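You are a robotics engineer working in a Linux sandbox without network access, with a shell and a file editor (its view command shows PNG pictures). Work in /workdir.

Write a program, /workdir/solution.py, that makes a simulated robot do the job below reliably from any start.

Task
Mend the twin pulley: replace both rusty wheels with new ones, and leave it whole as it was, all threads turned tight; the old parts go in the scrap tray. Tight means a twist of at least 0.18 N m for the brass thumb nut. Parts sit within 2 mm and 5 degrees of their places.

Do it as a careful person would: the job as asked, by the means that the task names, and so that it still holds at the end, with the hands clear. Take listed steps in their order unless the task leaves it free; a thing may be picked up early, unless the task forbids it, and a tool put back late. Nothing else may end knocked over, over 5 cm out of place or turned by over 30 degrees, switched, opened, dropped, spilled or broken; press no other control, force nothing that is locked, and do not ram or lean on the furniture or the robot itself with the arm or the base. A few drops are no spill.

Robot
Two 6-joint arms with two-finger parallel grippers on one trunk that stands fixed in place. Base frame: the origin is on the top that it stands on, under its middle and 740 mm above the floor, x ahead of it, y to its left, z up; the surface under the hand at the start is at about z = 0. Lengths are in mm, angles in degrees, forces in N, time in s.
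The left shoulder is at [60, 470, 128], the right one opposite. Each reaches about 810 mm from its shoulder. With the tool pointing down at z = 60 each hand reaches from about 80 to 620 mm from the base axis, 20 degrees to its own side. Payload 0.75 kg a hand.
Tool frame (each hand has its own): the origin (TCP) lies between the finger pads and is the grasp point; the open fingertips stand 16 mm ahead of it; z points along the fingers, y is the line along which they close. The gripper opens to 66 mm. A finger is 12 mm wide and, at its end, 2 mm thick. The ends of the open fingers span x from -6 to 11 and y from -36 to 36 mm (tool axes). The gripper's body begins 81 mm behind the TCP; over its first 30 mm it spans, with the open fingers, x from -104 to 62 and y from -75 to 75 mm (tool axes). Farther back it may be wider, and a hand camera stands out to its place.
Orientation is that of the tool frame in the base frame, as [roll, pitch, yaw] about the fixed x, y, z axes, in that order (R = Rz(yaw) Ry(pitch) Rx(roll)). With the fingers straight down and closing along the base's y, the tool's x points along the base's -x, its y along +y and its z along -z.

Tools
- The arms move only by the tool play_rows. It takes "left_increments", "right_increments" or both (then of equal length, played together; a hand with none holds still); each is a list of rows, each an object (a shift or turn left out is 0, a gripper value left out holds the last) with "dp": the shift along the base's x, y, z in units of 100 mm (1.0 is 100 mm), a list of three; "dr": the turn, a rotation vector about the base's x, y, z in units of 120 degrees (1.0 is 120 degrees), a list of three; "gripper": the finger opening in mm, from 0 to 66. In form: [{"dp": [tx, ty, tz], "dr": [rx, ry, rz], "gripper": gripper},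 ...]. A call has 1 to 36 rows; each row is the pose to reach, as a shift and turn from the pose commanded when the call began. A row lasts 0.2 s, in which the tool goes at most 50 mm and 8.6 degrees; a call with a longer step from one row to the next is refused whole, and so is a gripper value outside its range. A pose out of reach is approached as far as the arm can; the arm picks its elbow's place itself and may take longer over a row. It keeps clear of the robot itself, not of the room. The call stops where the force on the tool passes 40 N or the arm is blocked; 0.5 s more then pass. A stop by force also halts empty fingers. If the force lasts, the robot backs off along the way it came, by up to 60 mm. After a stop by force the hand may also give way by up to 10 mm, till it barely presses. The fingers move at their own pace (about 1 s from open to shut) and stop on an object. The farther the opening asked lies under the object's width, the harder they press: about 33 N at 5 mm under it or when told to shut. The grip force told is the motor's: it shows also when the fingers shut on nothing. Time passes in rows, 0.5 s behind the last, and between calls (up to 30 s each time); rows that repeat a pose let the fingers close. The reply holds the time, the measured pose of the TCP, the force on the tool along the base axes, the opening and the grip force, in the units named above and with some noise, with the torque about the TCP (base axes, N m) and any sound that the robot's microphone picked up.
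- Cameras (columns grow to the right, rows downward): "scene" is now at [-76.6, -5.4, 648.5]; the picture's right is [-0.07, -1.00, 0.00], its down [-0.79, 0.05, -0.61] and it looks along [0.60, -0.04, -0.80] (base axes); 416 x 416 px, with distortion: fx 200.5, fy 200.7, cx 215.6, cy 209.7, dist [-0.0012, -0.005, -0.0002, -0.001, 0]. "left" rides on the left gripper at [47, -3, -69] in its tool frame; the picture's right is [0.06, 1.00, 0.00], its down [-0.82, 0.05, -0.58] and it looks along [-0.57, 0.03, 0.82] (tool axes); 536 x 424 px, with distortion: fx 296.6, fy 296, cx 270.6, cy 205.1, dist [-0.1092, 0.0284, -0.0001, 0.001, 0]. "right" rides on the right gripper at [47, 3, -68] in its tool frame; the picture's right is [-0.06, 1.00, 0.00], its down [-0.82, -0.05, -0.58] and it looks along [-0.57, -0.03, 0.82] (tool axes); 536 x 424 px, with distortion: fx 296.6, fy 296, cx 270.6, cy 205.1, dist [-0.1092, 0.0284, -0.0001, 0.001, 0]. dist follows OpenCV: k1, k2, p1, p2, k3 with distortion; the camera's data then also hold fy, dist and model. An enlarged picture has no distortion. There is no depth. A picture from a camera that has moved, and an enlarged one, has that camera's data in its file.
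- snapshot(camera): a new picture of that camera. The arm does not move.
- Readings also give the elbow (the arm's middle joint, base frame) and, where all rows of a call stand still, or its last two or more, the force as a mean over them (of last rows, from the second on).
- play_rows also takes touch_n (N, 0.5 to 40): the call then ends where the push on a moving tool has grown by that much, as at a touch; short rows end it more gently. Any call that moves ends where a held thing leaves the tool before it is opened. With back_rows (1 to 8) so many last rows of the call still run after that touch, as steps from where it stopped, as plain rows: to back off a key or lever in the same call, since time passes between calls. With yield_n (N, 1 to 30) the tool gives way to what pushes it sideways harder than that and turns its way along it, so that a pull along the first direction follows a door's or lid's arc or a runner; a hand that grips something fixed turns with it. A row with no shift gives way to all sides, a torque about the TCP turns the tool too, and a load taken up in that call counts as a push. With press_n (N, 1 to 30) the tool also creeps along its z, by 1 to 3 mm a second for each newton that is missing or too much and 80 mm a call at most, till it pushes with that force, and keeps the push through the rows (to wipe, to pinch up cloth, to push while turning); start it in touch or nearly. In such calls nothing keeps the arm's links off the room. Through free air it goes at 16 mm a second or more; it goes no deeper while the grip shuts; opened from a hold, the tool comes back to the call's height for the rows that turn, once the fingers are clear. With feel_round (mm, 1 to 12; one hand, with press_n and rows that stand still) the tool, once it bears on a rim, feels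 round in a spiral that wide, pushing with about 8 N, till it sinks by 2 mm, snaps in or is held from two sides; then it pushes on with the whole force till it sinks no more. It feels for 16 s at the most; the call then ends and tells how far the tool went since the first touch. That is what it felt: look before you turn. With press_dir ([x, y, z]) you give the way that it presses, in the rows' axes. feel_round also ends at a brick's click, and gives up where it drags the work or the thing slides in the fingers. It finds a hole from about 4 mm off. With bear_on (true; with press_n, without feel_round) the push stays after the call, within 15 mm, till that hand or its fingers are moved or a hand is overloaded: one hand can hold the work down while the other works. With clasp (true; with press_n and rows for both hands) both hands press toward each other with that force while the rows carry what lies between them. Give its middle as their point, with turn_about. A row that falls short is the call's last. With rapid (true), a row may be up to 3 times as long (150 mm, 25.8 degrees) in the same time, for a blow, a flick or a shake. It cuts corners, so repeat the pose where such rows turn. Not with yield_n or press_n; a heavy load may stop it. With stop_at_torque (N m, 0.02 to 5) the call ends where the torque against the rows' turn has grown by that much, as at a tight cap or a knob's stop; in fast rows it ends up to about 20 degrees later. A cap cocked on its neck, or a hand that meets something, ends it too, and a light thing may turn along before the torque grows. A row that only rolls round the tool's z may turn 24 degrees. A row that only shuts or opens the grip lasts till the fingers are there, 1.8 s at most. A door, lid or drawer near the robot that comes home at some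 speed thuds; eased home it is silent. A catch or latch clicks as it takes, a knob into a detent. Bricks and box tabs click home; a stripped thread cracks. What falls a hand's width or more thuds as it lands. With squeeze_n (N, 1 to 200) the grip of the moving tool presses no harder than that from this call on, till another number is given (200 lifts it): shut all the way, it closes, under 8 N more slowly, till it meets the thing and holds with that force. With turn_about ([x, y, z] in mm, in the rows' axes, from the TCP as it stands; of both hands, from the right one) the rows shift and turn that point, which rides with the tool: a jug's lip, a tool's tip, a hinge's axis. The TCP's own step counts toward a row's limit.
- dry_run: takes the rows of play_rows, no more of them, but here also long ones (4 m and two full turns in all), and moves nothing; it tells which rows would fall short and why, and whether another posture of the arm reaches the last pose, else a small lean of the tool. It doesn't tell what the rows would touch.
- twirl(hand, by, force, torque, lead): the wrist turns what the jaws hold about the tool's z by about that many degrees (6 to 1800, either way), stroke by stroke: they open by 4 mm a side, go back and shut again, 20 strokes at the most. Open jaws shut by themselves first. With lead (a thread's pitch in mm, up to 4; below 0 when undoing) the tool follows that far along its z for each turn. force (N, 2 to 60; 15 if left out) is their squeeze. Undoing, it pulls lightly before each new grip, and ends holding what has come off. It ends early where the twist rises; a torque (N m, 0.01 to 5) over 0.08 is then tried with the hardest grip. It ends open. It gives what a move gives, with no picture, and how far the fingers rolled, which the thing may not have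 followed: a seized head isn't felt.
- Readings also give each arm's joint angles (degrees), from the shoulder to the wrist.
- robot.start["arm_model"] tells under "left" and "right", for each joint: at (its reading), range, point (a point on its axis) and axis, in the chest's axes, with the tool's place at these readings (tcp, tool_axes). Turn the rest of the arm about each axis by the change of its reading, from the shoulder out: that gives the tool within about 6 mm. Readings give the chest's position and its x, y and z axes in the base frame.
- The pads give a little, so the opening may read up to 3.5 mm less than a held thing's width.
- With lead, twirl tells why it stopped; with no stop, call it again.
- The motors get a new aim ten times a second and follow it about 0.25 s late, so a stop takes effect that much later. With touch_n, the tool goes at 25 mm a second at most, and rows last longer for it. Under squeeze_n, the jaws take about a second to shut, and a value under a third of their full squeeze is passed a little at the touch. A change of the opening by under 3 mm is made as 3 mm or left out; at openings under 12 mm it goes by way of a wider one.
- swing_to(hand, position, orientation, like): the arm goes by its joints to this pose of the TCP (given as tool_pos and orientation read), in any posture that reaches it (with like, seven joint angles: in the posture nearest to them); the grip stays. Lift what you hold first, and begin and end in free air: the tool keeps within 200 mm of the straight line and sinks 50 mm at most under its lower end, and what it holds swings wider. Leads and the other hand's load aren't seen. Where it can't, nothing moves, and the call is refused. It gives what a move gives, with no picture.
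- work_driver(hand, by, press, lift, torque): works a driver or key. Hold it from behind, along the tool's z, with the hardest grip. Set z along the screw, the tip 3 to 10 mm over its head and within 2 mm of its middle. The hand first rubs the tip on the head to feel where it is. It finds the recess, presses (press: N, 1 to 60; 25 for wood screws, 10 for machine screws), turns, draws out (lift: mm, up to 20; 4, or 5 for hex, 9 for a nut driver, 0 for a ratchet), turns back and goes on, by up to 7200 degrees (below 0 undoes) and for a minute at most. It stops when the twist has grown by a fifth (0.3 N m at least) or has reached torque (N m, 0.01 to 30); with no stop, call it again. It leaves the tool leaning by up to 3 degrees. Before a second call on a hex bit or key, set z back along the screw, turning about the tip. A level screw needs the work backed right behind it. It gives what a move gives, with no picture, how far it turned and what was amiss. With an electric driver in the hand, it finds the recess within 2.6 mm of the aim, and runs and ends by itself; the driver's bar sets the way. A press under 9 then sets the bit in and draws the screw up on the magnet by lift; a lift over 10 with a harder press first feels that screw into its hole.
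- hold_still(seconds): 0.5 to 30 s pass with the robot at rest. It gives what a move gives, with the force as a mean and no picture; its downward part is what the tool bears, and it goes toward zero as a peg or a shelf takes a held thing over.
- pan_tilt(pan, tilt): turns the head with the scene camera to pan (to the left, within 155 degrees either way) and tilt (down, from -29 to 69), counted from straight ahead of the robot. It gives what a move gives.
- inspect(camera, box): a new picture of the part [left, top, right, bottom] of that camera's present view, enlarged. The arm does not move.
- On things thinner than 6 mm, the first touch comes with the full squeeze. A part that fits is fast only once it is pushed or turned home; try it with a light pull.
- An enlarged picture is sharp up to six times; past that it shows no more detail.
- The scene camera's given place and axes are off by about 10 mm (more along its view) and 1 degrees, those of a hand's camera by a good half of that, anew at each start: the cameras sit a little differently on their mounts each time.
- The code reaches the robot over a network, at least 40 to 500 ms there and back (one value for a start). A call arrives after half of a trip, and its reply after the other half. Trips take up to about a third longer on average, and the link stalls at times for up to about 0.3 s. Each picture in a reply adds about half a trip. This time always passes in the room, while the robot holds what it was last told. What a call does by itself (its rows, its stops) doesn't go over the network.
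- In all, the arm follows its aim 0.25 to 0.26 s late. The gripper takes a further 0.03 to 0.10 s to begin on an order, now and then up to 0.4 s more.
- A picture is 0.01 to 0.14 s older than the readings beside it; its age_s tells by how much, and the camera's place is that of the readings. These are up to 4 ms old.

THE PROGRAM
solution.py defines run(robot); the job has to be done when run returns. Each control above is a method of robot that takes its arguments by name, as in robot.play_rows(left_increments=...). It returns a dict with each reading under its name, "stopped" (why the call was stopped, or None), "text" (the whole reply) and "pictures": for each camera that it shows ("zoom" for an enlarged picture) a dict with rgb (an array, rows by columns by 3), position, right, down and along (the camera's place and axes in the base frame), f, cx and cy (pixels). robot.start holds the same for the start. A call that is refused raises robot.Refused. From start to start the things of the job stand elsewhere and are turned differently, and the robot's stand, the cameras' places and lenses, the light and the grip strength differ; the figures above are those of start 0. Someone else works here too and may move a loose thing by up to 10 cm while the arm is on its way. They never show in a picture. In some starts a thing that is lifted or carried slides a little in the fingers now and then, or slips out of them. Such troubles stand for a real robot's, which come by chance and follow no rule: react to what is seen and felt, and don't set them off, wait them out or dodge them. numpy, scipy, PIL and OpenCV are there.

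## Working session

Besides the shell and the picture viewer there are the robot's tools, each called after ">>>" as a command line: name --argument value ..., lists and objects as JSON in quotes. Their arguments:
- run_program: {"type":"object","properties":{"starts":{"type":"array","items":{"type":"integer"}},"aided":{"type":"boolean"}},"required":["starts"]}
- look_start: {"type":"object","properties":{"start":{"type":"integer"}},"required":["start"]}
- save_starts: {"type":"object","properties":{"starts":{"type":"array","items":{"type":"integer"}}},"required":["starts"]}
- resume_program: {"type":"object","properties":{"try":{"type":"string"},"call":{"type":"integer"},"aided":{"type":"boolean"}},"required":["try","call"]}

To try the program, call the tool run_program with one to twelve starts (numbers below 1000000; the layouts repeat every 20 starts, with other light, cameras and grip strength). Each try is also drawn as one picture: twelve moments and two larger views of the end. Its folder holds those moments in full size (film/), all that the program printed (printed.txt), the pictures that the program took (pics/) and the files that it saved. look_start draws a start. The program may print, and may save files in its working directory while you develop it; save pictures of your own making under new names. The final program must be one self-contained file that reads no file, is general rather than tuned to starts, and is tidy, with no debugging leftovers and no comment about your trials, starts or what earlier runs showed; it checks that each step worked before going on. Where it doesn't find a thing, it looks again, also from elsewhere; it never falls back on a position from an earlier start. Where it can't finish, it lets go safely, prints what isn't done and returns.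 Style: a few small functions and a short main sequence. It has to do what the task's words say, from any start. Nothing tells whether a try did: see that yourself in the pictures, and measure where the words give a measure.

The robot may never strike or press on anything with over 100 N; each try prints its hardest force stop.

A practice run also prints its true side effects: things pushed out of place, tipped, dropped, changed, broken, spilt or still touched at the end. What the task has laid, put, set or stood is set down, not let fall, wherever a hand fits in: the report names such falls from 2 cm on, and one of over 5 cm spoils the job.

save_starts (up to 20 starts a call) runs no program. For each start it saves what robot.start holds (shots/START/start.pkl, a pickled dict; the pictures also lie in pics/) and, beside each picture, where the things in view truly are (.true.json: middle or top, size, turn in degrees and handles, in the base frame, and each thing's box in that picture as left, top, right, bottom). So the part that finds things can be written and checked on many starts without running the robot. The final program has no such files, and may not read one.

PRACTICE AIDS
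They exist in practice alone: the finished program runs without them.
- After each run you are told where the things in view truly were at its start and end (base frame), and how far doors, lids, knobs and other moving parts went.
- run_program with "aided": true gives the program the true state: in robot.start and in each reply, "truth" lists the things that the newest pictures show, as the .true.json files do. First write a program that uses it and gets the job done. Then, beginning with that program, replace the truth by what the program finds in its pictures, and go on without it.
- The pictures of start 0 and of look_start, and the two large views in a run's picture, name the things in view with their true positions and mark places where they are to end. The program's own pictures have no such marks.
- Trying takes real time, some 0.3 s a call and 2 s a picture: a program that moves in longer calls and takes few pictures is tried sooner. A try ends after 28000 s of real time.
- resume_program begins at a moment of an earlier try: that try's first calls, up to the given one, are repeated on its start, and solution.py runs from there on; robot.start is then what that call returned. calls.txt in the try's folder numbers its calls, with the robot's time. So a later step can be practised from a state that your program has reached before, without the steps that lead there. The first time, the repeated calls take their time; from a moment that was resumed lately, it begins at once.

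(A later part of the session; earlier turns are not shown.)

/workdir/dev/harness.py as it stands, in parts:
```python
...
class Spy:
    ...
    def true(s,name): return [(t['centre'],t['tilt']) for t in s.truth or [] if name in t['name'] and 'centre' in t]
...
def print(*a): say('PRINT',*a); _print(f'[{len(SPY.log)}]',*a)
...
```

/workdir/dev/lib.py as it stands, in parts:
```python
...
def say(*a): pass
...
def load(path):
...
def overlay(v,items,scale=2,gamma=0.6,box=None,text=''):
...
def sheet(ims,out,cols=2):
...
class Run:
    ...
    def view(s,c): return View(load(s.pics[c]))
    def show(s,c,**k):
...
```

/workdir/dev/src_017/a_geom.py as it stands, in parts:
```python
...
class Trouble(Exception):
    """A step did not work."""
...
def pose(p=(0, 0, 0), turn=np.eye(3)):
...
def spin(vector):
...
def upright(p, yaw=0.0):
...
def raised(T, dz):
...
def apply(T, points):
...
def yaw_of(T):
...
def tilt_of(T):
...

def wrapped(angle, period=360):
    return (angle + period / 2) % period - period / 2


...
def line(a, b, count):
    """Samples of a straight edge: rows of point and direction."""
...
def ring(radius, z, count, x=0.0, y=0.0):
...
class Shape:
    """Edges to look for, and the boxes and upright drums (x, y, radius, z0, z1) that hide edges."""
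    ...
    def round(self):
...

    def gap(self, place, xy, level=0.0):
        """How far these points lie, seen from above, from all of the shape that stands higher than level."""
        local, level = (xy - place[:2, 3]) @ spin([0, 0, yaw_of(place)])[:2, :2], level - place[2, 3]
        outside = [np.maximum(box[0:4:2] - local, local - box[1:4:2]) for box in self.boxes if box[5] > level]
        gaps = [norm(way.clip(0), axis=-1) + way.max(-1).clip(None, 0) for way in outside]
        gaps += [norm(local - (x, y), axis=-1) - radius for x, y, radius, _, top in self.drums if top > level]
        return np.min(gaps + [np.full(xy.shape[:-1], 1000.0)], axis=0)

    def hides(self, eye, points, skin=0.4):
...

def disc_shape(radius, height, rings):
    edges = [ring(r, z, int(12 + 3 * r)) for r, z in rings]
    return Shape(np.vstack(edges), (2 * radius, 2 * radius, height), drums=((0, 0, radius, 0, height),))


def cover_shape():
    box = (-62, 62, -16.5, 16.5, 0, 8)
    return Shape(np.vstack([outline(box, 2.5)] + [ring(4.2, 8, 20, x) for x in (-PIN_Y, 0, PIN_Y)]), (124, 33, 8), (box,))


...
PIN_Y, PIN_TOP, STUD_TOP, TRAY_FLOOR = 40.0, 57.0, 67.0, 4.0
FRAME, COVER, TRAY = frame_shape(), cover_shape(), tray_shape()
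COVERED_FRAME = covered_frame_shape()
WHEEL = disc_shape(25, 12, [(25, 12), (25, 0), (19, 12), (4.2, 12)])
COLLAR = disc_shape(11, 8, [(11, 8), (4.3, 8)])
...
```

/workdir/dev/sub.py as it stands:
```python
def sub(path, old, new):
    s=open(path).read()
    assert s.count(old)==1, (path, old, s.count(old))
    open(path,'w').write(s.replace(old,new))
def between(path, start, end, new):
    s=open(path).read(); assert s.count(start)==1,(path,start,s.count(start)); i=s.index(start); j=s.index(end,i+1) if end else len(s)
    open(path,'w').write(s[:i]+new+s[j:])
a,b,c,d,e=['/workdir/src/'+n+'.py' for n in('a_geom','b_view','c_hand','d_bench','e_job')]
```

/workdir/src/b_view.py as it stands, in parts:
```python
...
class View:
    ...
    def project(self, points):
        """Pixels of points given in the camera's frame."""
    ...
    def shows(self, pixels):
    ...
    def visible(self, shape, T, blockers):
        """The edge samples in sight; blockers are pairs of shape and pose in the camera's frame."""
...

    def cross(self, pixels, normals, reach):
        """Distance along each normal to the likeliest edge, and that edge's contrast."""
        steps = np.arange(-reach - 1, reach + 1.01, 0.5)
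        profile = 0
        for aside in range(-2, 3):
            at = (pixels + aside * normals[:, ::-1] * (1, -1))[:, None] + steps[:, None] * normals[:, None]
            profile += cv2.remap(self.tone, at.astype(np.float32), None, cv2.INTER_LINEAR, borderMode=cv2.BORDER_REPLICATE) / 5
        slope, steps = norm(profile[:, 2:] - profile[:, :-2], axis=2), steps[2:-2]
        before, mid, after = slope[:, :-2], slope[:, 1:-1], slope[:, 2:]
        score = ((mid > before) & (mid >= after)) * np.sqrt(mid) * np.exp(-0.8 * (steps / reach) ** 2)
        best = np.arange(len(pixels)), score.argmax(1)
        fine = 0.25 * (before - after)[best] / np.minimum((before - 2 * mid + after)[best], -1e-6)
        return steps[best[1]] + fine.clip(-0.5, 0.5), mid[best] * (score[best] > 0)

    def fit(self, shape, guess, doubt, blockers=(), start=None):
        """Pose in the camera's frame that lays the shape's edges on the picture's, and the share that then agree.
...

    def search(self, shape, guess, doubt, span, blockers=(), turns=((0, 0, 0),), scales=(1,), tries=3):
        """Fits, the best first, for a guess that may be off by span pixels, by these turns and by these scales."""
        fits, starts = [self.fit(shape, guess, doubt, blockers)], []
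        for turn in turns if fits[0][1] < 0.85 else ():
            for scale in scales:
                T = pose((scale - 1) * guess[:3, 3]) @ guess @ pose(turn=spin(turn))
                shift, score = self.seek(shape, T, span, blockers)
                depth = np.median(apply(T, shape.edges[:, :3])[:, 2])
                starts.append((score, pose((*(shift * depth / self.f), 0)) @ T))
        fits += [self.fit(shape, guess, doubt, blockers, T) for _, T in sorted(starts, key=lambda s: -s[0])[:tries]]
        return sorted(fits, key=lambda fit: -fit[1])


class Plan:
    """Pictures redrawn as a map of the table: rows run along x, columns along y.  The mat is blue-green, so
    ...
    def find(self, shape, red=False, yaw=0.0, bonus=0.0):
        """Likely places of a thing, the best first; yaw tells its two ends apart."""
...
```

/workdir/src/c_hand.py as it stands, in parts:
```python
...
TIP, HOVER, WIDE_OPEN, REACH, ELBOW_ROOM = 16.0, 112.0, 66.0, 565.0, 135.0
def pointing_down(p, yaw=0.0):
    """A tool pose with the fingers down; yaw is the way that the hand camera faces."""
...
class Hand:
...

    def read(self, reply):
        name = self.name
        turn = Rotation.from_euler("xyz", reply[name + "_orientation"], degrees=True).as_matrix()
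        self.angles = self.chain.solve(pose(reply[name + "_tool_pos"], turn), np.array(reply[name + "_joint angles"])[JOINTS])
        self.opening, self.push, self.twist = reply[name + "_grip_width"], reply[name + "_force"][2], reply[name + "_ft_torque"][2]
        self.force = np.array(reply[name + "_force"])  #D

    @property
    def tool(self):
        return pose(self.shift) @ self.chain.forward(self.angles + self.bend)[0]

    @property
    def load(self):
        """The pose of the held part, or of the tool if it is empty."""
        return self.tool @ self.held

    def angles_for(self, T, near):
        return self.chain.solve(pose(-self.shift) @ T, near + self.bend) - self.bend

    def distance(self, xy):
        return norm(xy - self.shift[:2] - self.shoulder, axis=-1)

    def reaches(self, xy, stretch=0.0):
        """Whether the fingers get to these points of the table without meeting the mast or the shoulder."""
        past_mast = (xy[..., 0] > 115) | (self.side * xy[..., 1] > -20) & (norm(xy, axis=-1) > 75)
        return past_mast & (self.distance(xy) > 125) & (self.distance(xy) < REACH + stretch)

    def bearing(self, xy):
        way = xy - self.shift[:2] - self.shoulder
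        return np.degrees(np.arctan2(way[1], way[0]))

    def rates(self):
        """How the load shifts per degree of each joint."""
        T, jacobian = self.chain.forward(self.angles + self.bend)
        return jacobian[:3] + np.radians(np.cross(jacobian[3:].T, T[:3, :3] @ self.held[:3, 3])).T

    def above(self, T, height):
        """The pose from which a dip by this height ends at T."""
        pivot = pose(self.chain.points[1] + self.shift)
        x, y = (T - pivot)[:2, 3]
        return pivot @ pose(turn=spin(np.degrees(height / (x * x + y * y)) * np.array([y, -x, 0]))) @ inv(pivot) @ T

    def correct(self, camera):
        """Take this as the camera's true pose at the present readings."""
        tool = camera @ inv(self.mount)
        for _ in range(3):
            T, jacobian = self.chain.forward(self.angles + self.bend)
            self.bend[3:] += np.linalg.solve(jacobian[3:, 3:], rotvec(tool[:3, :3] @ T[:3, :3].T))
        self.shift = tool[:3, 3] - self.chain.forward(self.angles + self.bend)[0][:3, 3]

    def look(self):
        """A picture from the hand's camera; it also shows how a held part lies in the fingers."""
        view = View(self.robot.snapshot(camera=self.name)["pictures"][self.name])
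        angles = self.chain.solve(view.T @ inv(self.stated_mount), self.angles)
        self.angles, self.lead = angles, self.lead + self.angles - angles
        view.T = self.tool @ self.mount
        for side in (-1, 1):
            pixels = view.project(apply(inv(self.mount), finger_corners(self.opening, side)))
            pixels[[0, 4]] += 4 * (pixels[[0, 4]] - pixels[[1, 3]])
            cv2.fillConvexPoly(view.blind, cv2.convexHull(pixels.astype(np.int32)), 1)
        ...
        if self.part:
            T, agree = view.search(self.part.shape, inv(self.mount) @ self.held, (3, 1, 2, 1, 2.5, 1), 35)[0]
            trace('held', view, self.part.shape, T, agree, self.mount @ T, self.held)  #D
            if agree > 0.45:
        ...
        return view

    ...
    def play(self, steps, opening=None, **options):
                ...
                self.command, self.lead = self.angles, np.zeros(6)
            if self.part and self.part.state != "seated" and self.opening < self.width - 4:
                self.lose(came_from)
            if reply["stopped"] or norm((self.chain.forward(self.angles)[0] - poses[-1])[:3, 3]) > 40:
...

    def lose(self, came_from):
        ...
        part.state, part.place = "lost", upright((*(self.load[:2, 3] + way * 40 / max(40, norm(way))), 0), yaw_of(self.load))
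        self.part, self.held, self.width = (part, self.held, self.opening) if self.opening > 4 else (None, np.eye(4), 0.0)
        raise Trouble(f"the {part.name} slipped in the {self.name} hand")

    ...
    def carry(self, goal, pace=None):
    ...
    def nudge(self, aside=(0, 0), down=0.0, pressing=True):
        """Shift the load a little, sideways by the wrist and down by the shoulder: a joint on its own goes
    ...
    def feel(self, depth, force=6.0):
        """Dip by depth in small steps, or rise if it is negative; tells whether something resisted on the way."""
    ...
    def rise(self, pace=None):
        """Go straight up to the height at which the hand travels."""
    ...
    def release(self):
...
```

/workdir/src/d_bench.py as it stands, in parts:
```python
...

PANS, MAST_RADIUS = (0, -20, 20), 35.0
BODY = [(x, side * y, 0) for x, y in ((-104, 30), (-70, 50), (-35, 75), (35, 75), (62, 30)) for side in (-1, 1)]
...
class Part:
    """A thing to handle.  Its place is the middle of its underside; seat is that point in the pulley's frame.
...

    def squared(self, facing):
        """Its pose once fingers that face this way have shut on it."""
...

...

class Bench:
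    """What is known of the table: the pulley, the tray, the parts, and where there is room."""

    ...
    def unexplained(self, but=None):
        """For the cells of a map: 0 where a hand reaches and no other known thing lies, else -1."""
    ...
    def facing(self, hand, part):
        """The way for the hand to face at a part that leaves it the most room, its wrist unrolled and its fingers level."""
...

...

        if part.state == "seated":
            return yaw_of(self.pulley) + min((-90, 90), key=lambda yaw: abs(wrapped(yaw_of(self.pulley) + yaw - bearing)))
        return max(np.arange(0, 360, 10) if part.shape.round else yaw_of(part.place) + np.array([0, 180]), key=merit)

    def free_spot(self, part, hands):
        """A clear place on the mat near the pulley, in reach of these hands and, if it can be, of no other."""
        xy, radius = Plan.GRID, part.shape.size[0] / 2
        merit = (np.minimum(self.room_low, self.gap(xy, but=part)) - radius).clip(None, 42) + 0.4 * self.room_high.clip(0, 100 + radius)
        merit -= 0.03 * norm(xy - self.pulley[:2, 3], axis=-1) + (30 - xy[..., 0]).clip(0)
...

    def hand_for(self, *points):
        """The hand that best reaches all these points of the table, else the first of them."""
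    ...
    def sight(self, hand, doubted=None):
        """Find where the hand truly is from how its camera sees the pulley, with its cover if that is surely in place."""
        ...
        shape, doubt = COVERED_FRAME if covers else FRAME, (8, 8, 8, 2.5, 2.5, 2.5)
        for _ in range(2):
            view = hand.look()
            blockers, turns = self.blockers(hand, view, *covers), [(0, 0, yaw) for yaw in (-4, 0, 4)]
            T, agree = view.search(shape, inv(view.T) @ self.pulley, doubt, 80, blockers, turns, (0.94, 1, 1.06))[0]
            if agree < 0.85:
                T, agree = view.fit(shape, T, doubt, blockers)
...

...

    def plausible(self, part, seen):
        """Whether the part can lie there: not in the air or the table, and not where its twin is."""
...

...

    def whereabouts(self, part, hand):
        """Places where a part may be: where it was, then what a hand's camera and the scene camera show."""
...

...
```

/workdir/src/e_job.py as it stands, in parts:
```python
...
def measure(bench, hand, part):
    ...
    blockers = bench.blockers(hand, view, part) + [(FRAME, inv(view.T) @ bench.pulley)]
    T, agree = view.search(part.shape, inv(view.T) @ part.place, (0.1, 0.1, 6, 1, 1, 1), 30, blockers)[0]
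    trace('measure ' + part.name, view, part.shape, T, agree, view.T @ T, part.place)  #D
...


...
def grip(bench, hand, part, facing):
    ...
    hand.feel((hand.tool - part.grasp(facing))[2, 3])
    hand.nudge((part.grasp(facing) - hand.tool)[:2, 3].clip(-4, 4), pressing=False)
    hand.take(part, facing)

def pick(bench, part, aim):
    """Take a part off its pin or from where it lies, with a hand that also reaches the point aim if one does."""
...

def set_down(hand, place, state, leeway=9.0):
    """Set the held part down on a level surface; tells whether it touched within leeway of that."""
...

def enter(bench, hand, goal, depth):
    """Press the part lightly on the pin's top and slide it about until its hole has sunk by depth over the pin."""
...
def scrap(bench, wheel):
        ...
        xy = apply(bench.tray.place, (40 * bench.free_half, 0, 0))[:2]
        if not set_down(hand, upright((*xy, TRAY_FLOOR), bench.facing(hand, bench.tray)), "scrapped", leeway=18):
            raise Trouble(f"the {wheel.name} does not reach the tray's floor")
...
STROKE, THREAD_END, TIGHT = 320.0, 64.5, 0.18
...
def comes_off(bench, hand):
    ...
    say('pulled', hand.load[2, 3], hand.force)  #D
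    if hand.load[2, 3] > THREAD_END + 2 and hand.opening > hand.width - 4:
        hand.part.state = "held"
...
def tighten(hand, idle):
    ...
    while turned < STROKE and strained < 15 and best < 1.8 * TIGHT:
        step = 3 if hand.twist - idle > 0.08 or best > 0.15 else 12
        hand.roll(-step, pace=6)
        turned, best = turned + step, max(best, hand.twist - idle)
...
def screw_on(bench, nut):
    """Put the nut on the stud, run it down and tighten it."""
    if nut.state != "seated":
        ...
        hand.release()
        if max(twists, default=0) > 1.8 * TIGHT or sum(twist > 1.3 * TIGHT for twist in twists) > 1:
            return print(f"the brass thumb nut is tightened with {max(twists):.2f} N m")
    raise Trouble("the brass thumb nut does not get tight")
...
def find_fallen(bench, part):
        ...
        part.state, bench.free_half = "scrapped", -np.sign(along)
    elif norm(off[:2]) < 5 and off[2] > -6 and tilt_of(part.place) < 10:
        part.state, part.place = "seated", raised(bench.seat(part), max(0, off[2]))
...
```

```bash
cd /workdir && cp -r src dev/src_019 && python3 - <<'EOF'
exec(open('/workdir/dev/sub.py').read())
# ---- geometry
sub(a,'''def wrapped(angle''','''def pitch_of(T, facing):
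    """How far the z axis leans the way that facing points."""
    ahead, _, up = T[:3, 2] @ spin([0, 0, facing])
    return np.degrees(np.arctan2(ahead, up))


def wrapped(angle''')
sub(a,'''    def gap(self, place, xy, level=0.0):''','''    def posed(self, middle, yaw, pitch):
        return upright(middle, yaw) @ pose(turn=spin([0, pitch, 0])) @ pose((0, 0, -self.size[2] / 2))

    def resting(self, spot, yaw, pitch):
        """Its pose when it touches a level surface with its middle over that spot."""
        return raised(self.posed(spot, yaw, pitch), abs(spin([0, pitch, 0])[2]) @ self.size / 2)

    def looks(self, place):
        """The shape to look for at that pose: of a disc on its edge, only the rims show."""
        if not self.round or tilt_of(place) < 65:
            return self
        _, _, radius, z0, z1 = self.drums[0]
        edges = [ring(radius, z, 48) for z in (z0, z1)] + [line((0, y, z0), (0, y, z1), 6) for y in (-radius, radius)]
        return Shape(np.vstack(edges), self.size, drums=self.drums)

    def gap(self, place, xy, level=0.0):''')
between(a,'def disc_shape(','def cover_shape(','''def disc_shape(drums, rings):
    """A turned part from its drums (radius, z0, z1), the widest first, and its round edges (radius, z)."""
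    radius, _, height = drums[0]
    edges = [ring(r, z, int(12 + 3 * r)) for r, z in rings]
    return Shape(np.vstack(edges), (2 * radius, 2 * radius, height), drums=tuple((0, 0, *drum) for drum in drums))


''')
between(a,'WHEEL = disc_shape',None,'''WHEEL = disc_shape([(25, 0, 12)], [(25, 12), (25, 0), (19, 12), (4.2, 12)])
COLLAR = disc_shape([(11, 0, 8)], [(11, 8), (4.3, 8)])
NUT = disc_shape([(15, 3, 14), (9, 0, 3)], [(14.15, 14), (4.35, 14), (14.15, 3), (9, 0), (4.35, 0)])
''')
sub(b,'''def search(self, shape, guess, doubt, span, blockers=(), turns=((0, 0, 0),), scales=(1,), tries=3):''',
      '''def search(self, shape, guess, doubt, span, turns=((0, 0, 0),), scales=(1,), tries=3, blockers=()):''')
sub(d,'''doubt, 80, blockers, turns, (0.94, 1, 1.06))[0]''','''doubt, 80, turns, (0.94, 1, 1.06), blockers=blockers)[0]''')
sub(e,'''(0.1, 0.1, 6, 1, 1, 1), 30, blockers)[0]''','''(0.1, 0.1, 6, 1, 1, 1), 30, blockers=blockers)[0]''')
# ---- hand
sub(c,'''            T, agree = view.search(self.part.shape, inv(self.mount) @ self.held, (3, 1, 2, 1, 2.5, 1), 35)[0]
''','''            T, agree = view.search(self.part.shape.looks(self.part.place), inv(self.mount) @ self.held, (3, 1, 2, 1, 2.5, 1), 35)[0]
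''')
sub(c,'''        self.opening, self.push, self.twist = reply[name + "_grip_width"], reply[name + "_force"][2], reply[name + "_ft_torque"][2]
''','''        self.opening, self.squeeze = reply[name + "_grip_width"], reply[name + "_gripper_force"]
        self.push, self.twist = reply[name + "_force"][2], reply[name + "_ft_torque"][2]
''')
sub(c,'''            if self.part and self.part.state != "seated" and self.opening < self.width - 4:
''','''            if self.part and self.part.state != "seated" and not self.grips:
''')
sub(c,'''    def angles_for(self, T, near):''','''    @property
    def grips(self):
        """Whether the fingers still press on what they took."""
        return self.opening > self.width - 4 and self.squeeze > 3

    def angles_for(self, T, near):''')
sub(c,'''        self.part, self.held, self.width = (part, self.held, self.opening) if self.opening > 4 else (None, np.eye(4), 0.0)
''','''        self.width = max(8, self.opening)
        self.part, self.held = (part, self.held) if self.grips else (None, np.eye(4))
''')
sub(e,'''and hand.opening > hand.width - 4:''','''and hand.grips:''')
# ---- parts
between(d,'    def squared(self, facing):','class Bench:','''    @property
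    def middle(self):
        return apply(self.place, (0, 0, self.shape.size[2] / 2))

    @property
    def lean(self):
        """How far the hand leans to take it: that turns a part over that lies face down in the open."""
        return LEANS[1] if self.state == "loose" and self.place[2, 2] < -0.5 else 0

    def squared(self, facing):
        """Its pose once fingers that face this way have shut on it."""
        return self.shape.posed(self.middle, facing, pitch_of(self.place, facing))

    def grasp(self, facing):
        """The tool's pose for holding it in the middle of the pads; the cover is held clear of a brass tab."""
        seated = self.state == "seated"
        along, ahead, depth = {COVER: (-25, 0, 2), COLLAR: (0, 3.7, 2), NUT: (0, 2 if seated else 3, 2.5),
                               WHEEL: (0, 3, 1 if seated else 4), TRAY: (0, 0, 0)}[self.shape]
        spot = apply(self.squared(facing), (along, 0, self.shape.size[2] / 2))
        return upright(spot, facing) @ pose(turn=spin([0, self.lean, 0])) @ pointing_down((ahead, 0, TIP - depth - tilt_of(self.place) / 25))

    def lookout(self, facing):
        """The tool's pose at travelling height from which the hand camera sees all of it."""
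        ahead, height = min(0, 20 - self.shape.size[0] / 2), HOVER + 25 * (self.shape is TRAY or self.state == "lost")
        return upright((*self.place[:2, 3], 0), facing) @ pointing_down((ahead, 0, height))

    def guesses(self):
        """Poses that it may have at about its place: one that fell may be on its edge, the nut also face down."""
        if self.state == "lost":
            pitches = {COVER: (0,), NUT: (0, 90, 180)}.get(self.shape, (0, 90))
            return [self.shape.resting((*self.place[:2, 3], 0), yaw_of(self.place), pitch) for pitch in pitches]
        if self.state == "fallen" and self.shape is NUT and tilt_of(self.place) < 65:
            return [self.place, self.place @ pose((0, 0, NUT.size[2]), spin([0, 180, 0]))]
        return [self.place]

    def doubts(self, guess):
        """How far from a guess a look may find it: the doubt, span, turns, scales and tries of a search."""
        yaws, turn = ((0,), 0.1) if self.shape.round else (range(-15, 16, 5), 15)
        if tilt_of(guess) > 65:
            turns = [(yaw, 0, 0) for yaw in (range(-90, 90, 10) if self.state == "lost" else (-15, 0, 15))]
            return (5, 60, 60, 90, 2, 0.1), 100 if self.state == "lost" else 70, turns, (1,), 8
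        if self.state != "lost":
            doubt = (25, 25, 10, 8, 8, turn) if self.state == "fallen" else (25, 25, 5, 1, 1, turn)
            return doubt, 70, [(0, 0, yaw) for yaw in yaws], (0.95, 1, 1.05), 3
        leans = [(0, 0)] + [(by * np.cos(way), by * np.sin(way)) for by in (15, 32) for way in np.arange(6) * np.pi / 3]
        turns = [(*lean, 2.5 * yaw) for lean in leans for yaw in yaws]
        return (60, 60, 30, 15, 15, 3 * turn), 100, turns, (1, 0.91, 0.82, 0.74), 16


''')
sub(d,'PANS, MAST_RADIUS = (0, -20, 20), 35.0','PANS, LEANS, MAST_RADIUS = (0, -20, 20), (-42, 38), 35.0')
EOF
cat > dev/t5.py <<'EOF'
exec(open('/workdir/dev/lib.py').read())
import time
from multiprocessing import Pool
np.set_printoptions(precision=0)
SH={'brass thumb nut':NUT,'cover plate':COVER,'steel collar':COLLAR,'rusty wheel':WHEEL,'new wheel':WHEEL}
def cases(runs,state='lost',maxcall=900):
    for d in runs:
        R=Run(d); P=np.array([t['centre'] for t in R.start['truth'] if 'nut' in t['name']][0]); P[2]=0; last=[]
        for n in R.notes:
            if n['what']=='setup' and n['state'] in state and n['call']<maxcall and n['name'] in SH:
                key=(n['name'],*np.round(n['guess'][:2,3]/15),round(n['view'][2,3]/15))
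                if key in last: continue
                last.append(key)
                v=R.view(n['call']); v.T=n['view']; v.blind=np.unpackbits(n['blind']).reshape(v.blind.shape); pul=v.T@n['T']
                tr=[(apply(pul,np.array(t['centre'])-P),t['tilt']) for t in R.log[n['call']-1][2]['truth'] if n['name'][-9:] in t['name'] and 'centre' in t]
                yield d[:3]+d[-3:],n,v,pul,tr
def work(case):
    d,n,v,pul,tr=case; sh=SH[n['name']]
    if not sh.round or n['view'][2,3]<175: return
    part=Part(n['name'],sh,place=n['guess'],state='lost')
    bl=[(SH[a],inv(v.T)@p) for a,s,p in n['parts'] if s=='seated']+[(FRAME,n['T'])]
    g=part.guesses()[1]; shape=sh.looks(g); out=[]; seen=[]
    for T,a in v.search(shape,inv(v.T)@g,*part.doubts(g),bl):
        S=v.T@T; c=apply(S,(0,0,sh.size[2]/2))
        if any(norm(c-s)<4 for s in seen): continue
        seen.append(c); e,tilt=min([(norm(c-p),t) for p,t in tr]+[(999,0)]); vis=len(v.visible(shape,T,bl))
        if a>.55 or e<14 and tilt==90: out.append(f"{'*' if e<14 else ''}{'E' if e<14 and tilt==90 else ''}{a:.2f}/n{vis}/g{FRAME.gap(pul,c[:2]):.0f}/z{c[2]:.0f}")
    inview=[int(v.shows(v.project(apply(inv(v.T),p)))) and int(norm(v.project(apply(inv(v.T),p))-v.project(apply(inv(v.T),part.place[:3,3])))) for p,t in tr if t==90]
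    if out or any(inview): return f"{d} {n['call']} {n['name'][-6:]} {inview} "+' '.join(out[:3])
if __name__=='__main__':
    C=list(cases(sys.argv[1:])); print(len(C))
    with Pool(2) as p:
        for l in p.map(work,C):
            if l: print(l)
EOF
time python3 dev/t5.py 019_start139 017_start108 017_start111 017_start114 017_start104 017_start112 018_start129
```

```text
83
019139 412 collar [0] 0.62/n33/g-1/z11 0.56/n87/g64/z11 0.55/n87/g56/z11
019139 416 collar [7] *E0.59/n88/g164/z10 *E0.37/n92/g161/z10 *E0.37/n87/g168/z10
019139 433 collar [21] *E0.85/n87/g164/z8 *E0.49/n88/g170/z11 *E0.28/n81/g157/z11
017108 213 collar [] 0.65/n82/g171/z9 0.61/n82/g167/z9 0.59/n81/g178/z12
017108 250  wheel [] *0.55/n84/g255/z27
017108 286  wheel [] 0.85/n72/g1/z22 0.61/n79/g4/z25
017111 179 collar [10] *E0.69/n87/g146/z14 0.66/n79/g165/z12 *E0.62/n88/g144/z5
017111 182 collar [57] 0.62/n85/g172/z11 0.60/n82/g169/z9 0.57/n81/g176/z12
017111 189 collar [4] *E0.65/n83/g155/z12 0.57/n93/g171/z11 *E0.55/n87/g152/z12
017111 192 collar [0] 0.58/n60/g171/z9
017111 214 collar [76] 0.82/n59/g174/z12 0.67/n85/g164/z10 0.57/n82/g160/z7
017111 219 collar [24] 0.71/n84/g156/z14 0.59/n83/g155/z10 0.56/n81/g169/z9
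017111 226 collar [0] 0.67/n95/g229/z13
017111 242 collar [8] 0.76/n83/g172/z11 0.58/n84/g162/z14 0.56/n88/g161/z9
017111 245 collar [0] 0.59/n89/g233/z7
017111 276 collar [0] 0.59/n82/g177/z11
017111 279 collar [0] 0.77/n83/g175/z10 0.73/n82/g185/z11 0.70/n86/g232/z12
017114 198 collar [] 0.62/n87/g141/z11
017114 363 collar [] 0.62/n13/g3/z11
017114 386 collar [] 0.69/n87/g213/z11 0.60/n82/g223/z9 0.58/n81/g211/z9
017114 389 collar [] 0.84/n80/g222/z14 0.70/n88/g215/z11 0.61/n80/g221/z12
017114 393 collar [] 0.64/n91/g225/z12 0.56/n87/g220/z9
017114 398 collar [] 0.56/n87/g260/z11
017104 126 mb nut [] 0.78/n22/g-27/z16 0.60/n15/g-26/z15
017104 128 mb nut [] 0.70/n23/g-5/z15
017104 134 mb nut [] 0.63/n27/g-14/z15 0.62/n24/g-15/z15
017104 136 mb nut [] 0.78/n15/g-15/z14
017104 195 mb nut [] 0.62/n27/g-17/z15
017104 248 mb nut [] 0.61/n18/g-17/z15 0.60/n48/g-4/z16
017112 134 mb nut [] 0.74/n35/g-3/z16 0.67/n57/g-3/z14 0.58/n23/g-27/z16
017112 136 mb nut [] 0.85/n13/g-8/z15 0.84/n25/g-29/z16 0.66/n49/g-3/z15
017112 162 mb nut [] 0.74/n27/g-8/z17 0.64/n22/g-21/z16
017112 164 mb nut [] 0.70/n33/g-18/z15 0.61/n18/g-19/z15
017112 167 mb nut [] 1.00/n17/g-26/z15 0.89/n35/g-7/z17
017112 177 mb nut [] 0.68/n39/g-6/z16 0.63/n25/g-17/z16
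017112 222 mb nut [] 0.63/n46/g-7/z16 0.57/n25/g-20/z15 0.56/n36/g-10/z16
017112 282 mb nut [] 0.73/n45/g-3/z15 0.68/n34/g-23/z15
017112 285 mb nut [] 0.78/n18/g-14/z15 0.72/n36/g-4/z15 0.56/n52/g-4/z18
017112 293 mb nut [] 0.78/n19/g-8/z15 0.67/n16/g-35/z15
018129 433 mb nut [] 0.87/n15/g-36/z14
real	0m10.476s
user	0m14.611s
sys	0m2.446s
```

```bash
cd /workdir && cat > dev/t7.py <<'EOF'
exec(open('/workdir/dev/t5.py').read().split("def work")[0])
ims=[]
for d,n,v,pul,tr in cases(['019_start139','017_start108','017_start111','017_start114']):
    for p,t in tr:
        px=v.project(apply(inv(v.T),p))
        if 30<t<150 and v.shows(px) and len(ims)<14*2 and 'collar' in n['name']:
            u,w=px.astype(int); box=[u-36,w-36,u+36,w+36]; ims.append(overlay(v,[],scale=3,box=box,text=f"{d} {n['call']}"))
            c=cv2.GaussianBlur(v.rgb,(0,0),1)+6; warm=np.log(c[...,0]/c[...,1]); warm-=np.percentile(warm[v.blind==0],25)
            ims.append(Image.fromarray(np.uint8((warm/0.3).clip(0,1)*255)).convert('RGB').crop(box).resize((216,216)))
sheet(ims[:24],'/workdir/dev/m.png',8)
EOF
python3 dev/t7.py
```

```text
(no output)
```

View /workdir/dev/m.png

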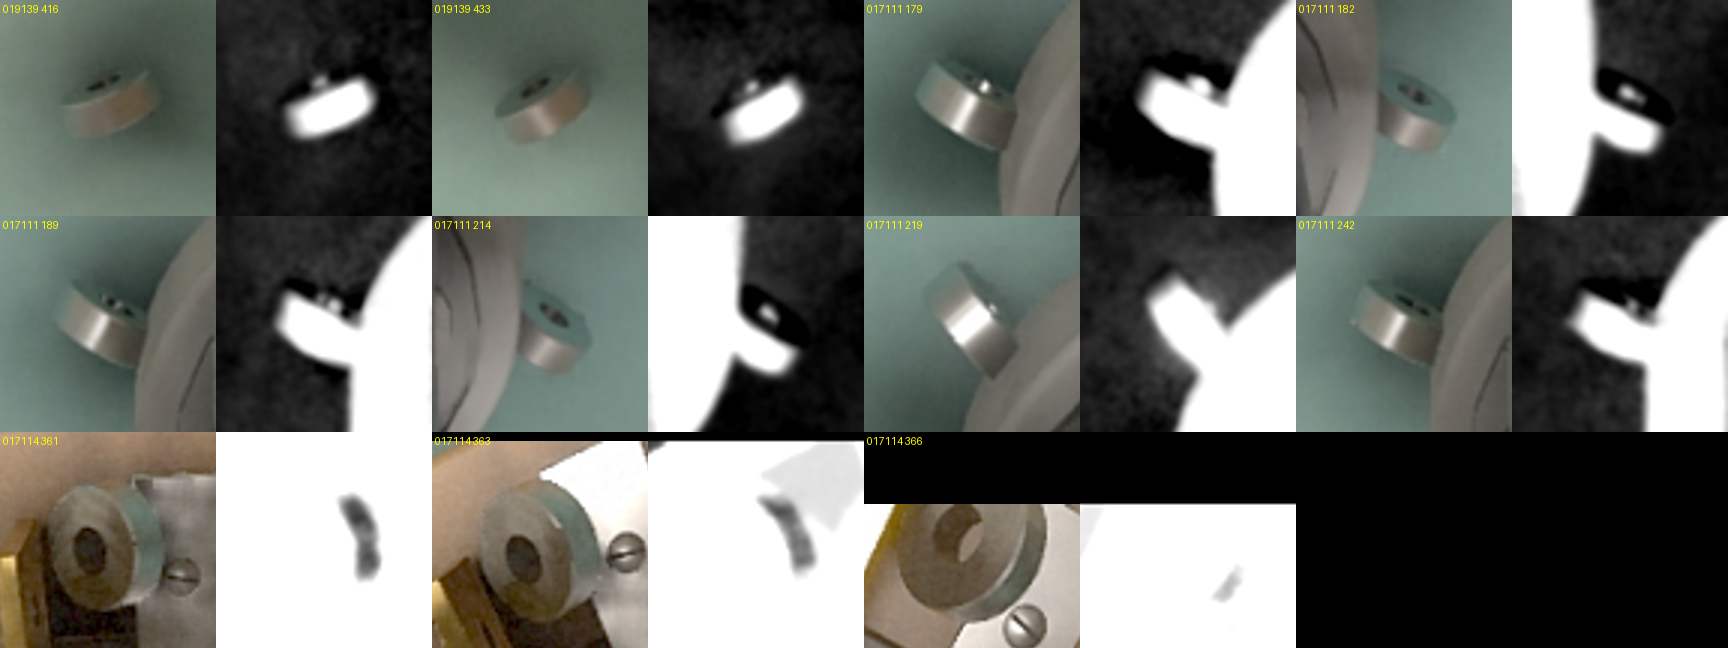

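```bash
cd /workdir && python3 - <<'EOF'
exec(open('/workdir/dev/sub.py').read())
between(a,'    def looks(self, place):','    def gap(self, place','''    def looks(self, place):
        """The shape to look for at that pose: of a disc on its edge only the tread shows well."""
        if not on_edge(place):
            return self
        _, _, radius, z0, z1 = self.drums[0]
        rims = np.vstack([ring(radius, z, 60) for z in (z0, z1)])
        return Shape(rims[rims[:, :2] @ place[2, :2] > 0.4 * radius], self.size, drums=self.drums)

    def tread(self):
        """What a disc on its edge covers, seen from above."""
        length, width = 0.9 * self.size[0], self.size[2]
        return Shape(None, (length, width, length / 2), ((-length / 2, length / 2, -width / 2, width / 2, 0, 1),))

''')
sub(a,'''def pitch_of(T, facing):''','''def on_edge(T):
    return tilt_of(T) > 65


def pitch_of(T, facing):''')
between(d,'    def guesses(self):','    def doubts(','')
between(d,'    def doubts(self, guess):','        if self.state != "lost":\n            doubt','''    def doubts(self, guess):
        """How far from a guess a look may find it: the doubt, span, turns, scales and tries of a search."""
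        yaws, turn = ((0,), 0.1) if self.shape.round else (range(-15, 16, 5), 15)
        if on_edge(guess):
            return (3, 10, 10, 12, 2, 0.1), 35, [(yaw, 0, 0) for yaw in (-12, 0, 12)], (1,), 3
''')
between(d,'    def plausible(self','    def whereabouts(','''    def guesses(self, view, part):
        """Poses that a part may have at about its place: one that fell may be on its edge, the nut also face down."""
        shape, xy = part.shape, part.place[:2, 3]
        guesses = [upright((*xy, 0), yaw_of(part.place)) if part.state == "lost" else part.place]
        if part.state != "loose" and shape is NUT and not on_edge(guesses[0]):
            guesses.append(guesses[0] @ pose((0, 0, shape.size[2]), spin([0, 180, 0])))
        if part.state == "lost" and shape.round:
            bonus = self.unexplained(but=part) - (norm(Plan.GRID - xy, axis=-1) > 80) - 0.15
            treads = Plan([view], level=0.85 * shape.size[0]).find(shape.tread(), part.red, bonus=bonus)
            guesses += [shape.resting(T[:3, 3], yaw_of(T) + 90, 90) for T in treads[:1]]
        return guesses

    def plausible(self, part, guess, seen):
        """Whether the part can lie there: not in the air or the table, and not where its twin is."""
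        higher, steeper = {"lost": (75, 60), "fallen": (16, 25), "loose": (16, 8)}[part.state]
        offs = [(seen - twin.place)[:3, 3] for twin in self.parts
                if twin.shape is part.shape and twin is not part and twin.state not in ("held", "lost")]
        return -16 < (seen - guess)[2, 3] < higher and tilt_of(inv(guess) @ seen) < steeper and all(
            norm(off[:2]) > part.shape.size[0] / 2 or off[2] > part.shape.size[2] + 6 for off in offs)

    def spot(self, hand, part):
        """Look for a part that is off its seat at about its place; if it is there, learn just how it lies."""
        view, fits = hand.look(), []
        blockers = self.blockers(hand, view) + [(FRAME, inv(view.T) @ self.pulley)]
        NOTES.append(dict(call=len(SPY.log), what='setup', shape='FRAME', T=inv(view.T) @ self.pulley, agree=0, view=view.T, blind=np.packbits(view.blind), guess=part.place, state=part.state, name=part.name, parts=[(p.name, p.state, p.place) for p in self.parts]))  #D
        for guess in self.guesses(view, part):
            shape, wide = part.shape.looks(guess), part.state == "lost" and not on_edge(guess)
            for T, agree in view.search(shape, inv(view.T) @ guess, *part.doubts(guess), blockers):
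                sure = agree > 0.74 and view.faces(shape, T, blockers) if wide else agree > 0.55
                if sure and self.plausible(part, guess, view.T @ T):
                    fits.append((agree - tilt_of(view.T @ T) / 300, view.T @ T))
        if not fits: say('  ~ spot', part.name, part.state, 'nothing', *([SPY.true(part.name[-6:])] if part.state == 'fallen' else []))  #D
        if fits:
            seen = max(fits, key=lambda fit: fit[0])[1]
            trace('spot ' + part.name, view, part.shape, inv(view.T) @ seen, max(f[0] for f in fits) + tilt_of(seen) / 300, seen, part.place)  #D
            if part.state != "loose": say('   seen', seen[:3, 3], np.degrees(np.arccos(seen[2, 2].clip(-1, 1))), SPY.true(part.name[-6:]))  #D
            part.place, part.state = seen, "loose" if part.state == "loose" else "fallen"
            if part.state == "loose" or tilt_of(seen) < 5:
                part.place = part.shape.posed(part.middle, yaw_of(seen), 180 * (seen[2, 2] < 0))
        return bool(fits)

''')
sub(b,'''    def cross(self, pixels, normals, reach):''','''    def faces(self, shape, T, blockers):
        """Whether a flat thing's face is turned to the camera and mostly in sight."""
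        exposed = np.sum(~shape.hides(inv(T)[:3, 3], shape.edges[:, :3]))
        return abs(T[:3, 2] @ T[:3, 3]) > 0.57 * norm(T[:3, 3]) and len(self.visible(shape, T, blockers)) > 0.5 * exposed

    def cross(self, pixels, normals, reach):''')
sub(d,'''        if part.state == "seated":
            return yaw_of(self.pulley) + min(''','''        if part.lean:
            return bearing + 90 * hand.side
        if part.state == "seated":
            return yaw_of(self.pulley) + min(''')
sub(d,'''    def free_spot(self, part, hands):
        """A clear place on the mat near the pulley, in reach of these hands and, if it can be, of no other."""
        xy, radius = Plan.GRID, part.shape.size[0] / 2
''','''    def free_spot(self, part, hands, radius):
        """A clear place on the mat near the pulley, in reach of these hands and, if it can be, of no other."""
        xy = Plan.GRID
''')
between(e,'def set_down(','def enter(','''def set_down(hand, spot, facing, state, leeway=9.0):
    """Set the held part down on a level surface, as nearly face up as the hand can lean; tells whether it touched
    within leeway of that spot.  A part that is left leaning tips onto its face or its edge."""
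    part, pitch = hand.part, hand.pitch
    pitch -= np.clip(pitch, -LEANS[1], -LEANS[0]) * (abs(pitch) < 160)
    place = part.shape.resting(spot, facing, pitch)
    hand.carry(raised(place, HOVER - TIP - spot[2]))
    hand.look()
    touch = raised(place, max(0, spot[2] - apply(place @ inv(hand.held), (0, 0, TIP))[2]))
    hand.carry(hand.above(touch, 22))
    hand.carry(hand.above(touch, 9), pace=8)
    hand.feel((hand.load - touch)[2, 3] + 12)
    say('set down', part.name, hand.load[:3, 3], touch[2, 3], pitch, tilt_of(hand.tool), hand.force)  #D
    clear = (hand.load - touch)[2, 3] < leeway + 25 * (part.state == "lost" or tilt_of(place) > 5)
    if clear:
        part.state = state if tilt_of(place) < 5 else "fallen"
        part.place = part.shape.resting((*hand.load[:2, 3], spot[2]), facing, 90 * round(pitch / 90 * 0.85))
        hand.release()
    hand.rise()
    return clear


def park(bench, hand, *other_hands):
    """Set the held part down on a free spot of the mat, in reach of the other hands as well.  To turn a part
    the hand needs more room, and leans to the side."""
    part, turning = hand.part, abs(hand.pitch) > 20
    for _ in range(3):
        xy = bench.free_spot(part, [hand, *other_hands], 80 if turning else part.shape.size[0] / 2)
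        part.place = upright((*xy, 0), yaw_of(hand.load))
        if set_down(hand, (*xy, 0), hand.bearing(xy) + 90 * hand.side if turning else bench.facing(hand, part), "loose"):
            return
        bench.room_low = np.minimum(bench.room_low, norm(Plan.GRID - xy, axis=-1) - 40)
    raise Trouble(f"there is no clear spot for the {part.name}")


def fetch(bench, part, aim):
    """Get a part face up into a hand that reaches the point aim, by way of the mat if need be; gives that hand."""
    for _ in range(8):
        hand = pick(bench, part, aim)
        if hand.reaches(aim, 5) and abs(hand.pitch) < 7:
            return hand
        park(bench, hand, bench.hand_for(aim))
    raise Trouble(f"no hand can bring the {part.name} to its place")


''')
sub(e,'''set_down(hand, upright((*xy, TRAY_FLOOR), bench.facing(hand, bench.tray)), "scrapped", leeway=18)''','''set_down(hand, (*xy, TRAY_FLOOR), bench.facing(hand, bench.tray), "scrapped", leeway=18)''')
sub(c,'''    @property
    def grips(self):''','''    @property
    def pitch(self):
        """How far the held part is from lying face up while the fingers point down."""
        return pitch_of(pointing_down((0, 0, 0)) @ self.held, 0)

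    @property
    def grips(self):''')
sub(e,'''    hand.nudge((part.grasp(facing) - hand.tool)[:2, 3].clip(-4, 4), pressing=False)
''','''    for _ in range(2):
        miss = (part.grasp(facing) - hand.tool)[:3, 3]
        if norm(miss[:2]) > 1 or miss[2] > 2:
            hand.nudge(miss[:2].clip(-4, 4), down=min(0, 1.5 - miss[2]), pressing=False)
''')
sub(e,'''and off[2] > -6 and tilt_of(part.place) < 10:''','''and off[2] > -6 and part.place[2, 2] > 0.98:''')
sub(e,'''        step = 3 if hand.twist - idle > 0.08 or best > 0.15 else 12
''','''        step = 3 if hand.twist - idle > 0.08 or best > 0.15 or turned < 6 else 12
''')
sub(e,'''        if max(twists, default=0) > 1.8 * TIGHT or sum(twist > 1.3 * TIGHT for twist in twists) > 1:
            return print(f"the brass thumb nut is tightened with {max(twists):.2f} N m")''','''        if len(twists) > 1 and min(twists[-2:]) > 1.3 * TIGHT:
            return print(f"the brass thumb nut is tightened with {twists[-1]:.2f} N m")''')
sub(e,'''    """Put the nut on the stud, run it down and tighten it."""''','''    """Put the nut on the stud, run it down and tighten it; a second grip has to find it tight as well."""''')
EOF
cat > dev/t5.py <<'EOF'
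exec(open('/workdir/dev/lib.py').read())
from multiprocessing import Pool
np.set_printoptions(precision=0)
SH={'brass thumb nut':NUT,'cover plate':COVER,'steel collar':COLLAR,'rusty wheel':WHEEL,'new wheel':WHEEL}
class SPY: log=[]; true=staticmethod(lambda n:None)
NOTES=[]; GOT=[]
def trace(what,view,shape,T,agree,new,old): GOT.append(agree)
class Rb: pass
def bench_of(R):
    rb=Rb(); rb.start=dict(R.start,pictures={c:load(glob.glob(R.dir+f'/pics/000_{c}.png')[0]) for c in('left','right','scene')}); return Bench(rb)
def cases(runs,state=('lost',),maxcall=900,names=SH):
    for d in runs:
        R=Run(d); P=np.array([t['centre'] for t in R.start['truth'] if 'nut' in t['name']][0]); P[2]=0; last=[]; B=bench_of(R)
        for n in R.notes:
            if n['what']=='setup' and n['state'] in state and n['call']<maxcall and n['name'] in names:
                key=(n['name'],*np.round(n['guess'][:2,3]/15),round(n['view'][2,3]/15))
                if key in last: continue
                last.append(key)
                v=R.view(n['call']); v.T=n['view']; v.blind=np.unpackbits(n['blind']).reshape(v.blind.shape); pul=v.T@n['T']
                tr=[(apply(pul,np.array(t['centre'])-P),t['tilt']) for t in R.log[n['call']-1][2]['truth'] if n['name'][-9:] in t['name'] and 'centre' in t]
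                yield d[:3]+d[-3:],n,v,pul,tr,B
def respot(case,state):
    d,n,v,pul,tr,B=case; part=Part(n['name'],SH[n['name']],red='rusty' in n['name'],place=n['guess'],state=state)
    B.pulley=pul; B.parts=[Part(a,SH[a],place=p,state=s) for a,s,p in n['parts'] if p is not n['guess'] and not np.allclose(p,n['guess'])]+[part]
    h=B.hands[0]; h.look=lambda:v
    if not B.spot(h,part): return part,None
    e,tilt=min([(norm(part.middle-p),t) for p,t in tr]+[(999,0)])
    return part,f"{'OK ' if e<14 else 'FALSE'} e{e:.0f} a{GOT[-1]:.2f} tilt{np.degrees(np.arccos(part.place[2,2].clip(-1,1))):.0f}/{tilt} z{part.middle[2]:.0f}"
def work(case):
    d,n,v,pul,tr,B=case
    if n['view'][2,3]<175: return
    inview=[(int(norm(v.project(apply(inv(v.T),p))-v.project(apply(inv(v.T),n['guess'][:3,3])))),t) for p,t in tr if v.shows(v.project(apply(inv(v.T),p))) and not any(s=='seated' and norm(q[:3,3]-p)<9 and a==n['name'] for a,s,q in n['parts'])]
    part,r=respot(case,'lost')
    if r or any(i<100 for i,_ in inview): return f"{d} {n['call']} {n['name'][-6:]} {inview} {r}"
if __name__=='__main__':
    C=list(cases(sys.argv[1:])); print(len(C))
    with Pool(2) as p:
        for l in p.map(work,C):
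            if l: print(l)
EOF
time python3 dev/t5.py 019_start139 017_start108 017_start111 017_start114 017_start104 017_start112 018_start129 019_start131
```

```text
90
019139 412 collar [] FALSE e92 a0.86 tilt90/0 z11
019139 416 collar [(7, 90)] OK  e3 a0.80 tilt90/90 z12
019139 433 collar [(21, 90)] OK  e2 a1.00 tilt90/90 z11
019139 441 collar [] FALSE e93 a0.77 tilt90/0 z12
017108 187 collar [(10, 180), (161, 0)] OK  e2 a0.99 tilt5/180 z45
017108 189 collar [(3, 180)] OK  e5 a0.87 tilt0/180 z48
017108 250  wheel [(14, 30)] OK  e7 a0.75 tilt29/30 z23
017108 286  wheel [(40, 0)] OK  e8 a0.99 tilt0/0 z5
017111 179 collar [(10, 90)] None
017111 182 collar [(57, 90)] None
017111 189 collar [(4, 90)] None
017111 214 collar [(76, 90)] None
017111 219 collar [(24, 90)] None
017111 242 collar [(8, 90)] None
017114 198 collar [(7, 0), (266, 0)] OK  e10 a1.00 tilt0/0 z-3
017114 232  wheel [(8, 0)] OK  e2 a0.95 tilt0/0 z5
017114 361 collar [(253, 0), (12, 40)] None
017114 363 collar [(215, 0), (87, 40)] None
017104 193 mb nut [] FALSE e20 a0.69 tilt90/180 z15
018129 225  wheel [(98, 0)] OK  e3 a0.87 tilt0/0 z3
018129 437 mb nut [(4, 180)] OK  e2 a0.91 tilt180/180 z9
019131 137 mb nut [(34, 0)] OK  e9 a0.97 tilt6/0 z15
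019131 173  plate [(79, 20)] None
019131 177  plate [(13, 20)] OK  e1 a0.96 tilt19/20 z25
019131 195  plate [(30, 0)] None
019131 199  plate [(5, 0)] OK  e3 a0.97 tilt0/0 z2
019131 281  wheel [(2, 0)] OK  e1 a0.98 tilt0/0 z7
019131 377  wheel [(1, 0)] OK  e3 a0.91 tilt0/0 z3
real	1m4.040s
user	1m54.146s
sys	0m2.834s
```

```bash
cd /workdir && cat > dev/t8.py <<'EOF'
exec(open('/workdir/dev/t5.py').read().split("def work")[0])
def work(case):
    d,n,v,pul,tr,B=case
    if not tr: return
    p,t=tr[0]
    if not v.shows(v.project(apply(inv(v.T),p))) or norm(p[:2]-n['guess'][:2,3])>25: return
    bl=[(FRAME,n['T'])]; out=[]; part=Part('n',NUT,place=n['guess'],state='fallen')
    for pitch in (0,180):
        g=NUT.posed(apply(n['guess'],(0,0,7)),0,pitch); T,a=v.search(NUT,inv(v.T)@g,*part.doubts(g),bl)[0]; out.append(round(a,2))
    return t,int(n['view'][2,3]),out,d,n['call']
if __name__=='__main__':
    runs=[os.path.basename(p) for p in sorted(glob.glob('/workdir/runs/01[789]_*'))]
    C=list(cases(runs,('loose','lost','fallen'),names=['brass thumb nut']))
    with Pool(2) as p: L=[l for l in p.map(work,C) if l]
    for l in L:
        if l[0]>90: print(l)
    a=np.array([l[2] for l in L if l[0]<90]); np.set_printoptions(precision=2); print(len(a),np.percentile(a,[0,10,50,90,100],axis=0).T,np.sort(a[:,0]-a[:,1])[:8])
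EOF
python3 dev/t8.py; python3 - <<'EOF'
exec(open('/workdir/dev/lib.py').read())
R=Run('017_start104'); Q=Run('017_start112')
sheet([R.show(c,scale=1) for c in (126,134,193)]+[Q.show(c,scale=1) for c in (134,136,139)],'/workdir/dev/m.png',3)
EOF
```

```text
(180, 202, [0.85, 0.9], '018129', 437)
(180, 176, [0.8, 0.92], '018129', 439)
(180, 108, [0.72, 0.84], '018129', 444)
(180, 88, [0.77, 0.78], '018129', 446)
76 [[0.   0.82 0.92 0.99 1.  ]
 [0.   0.47 0.52 0.66 0.72]] [0.   0.1  0.18 0.2  0.23 0.23 0.25 0.25]
```

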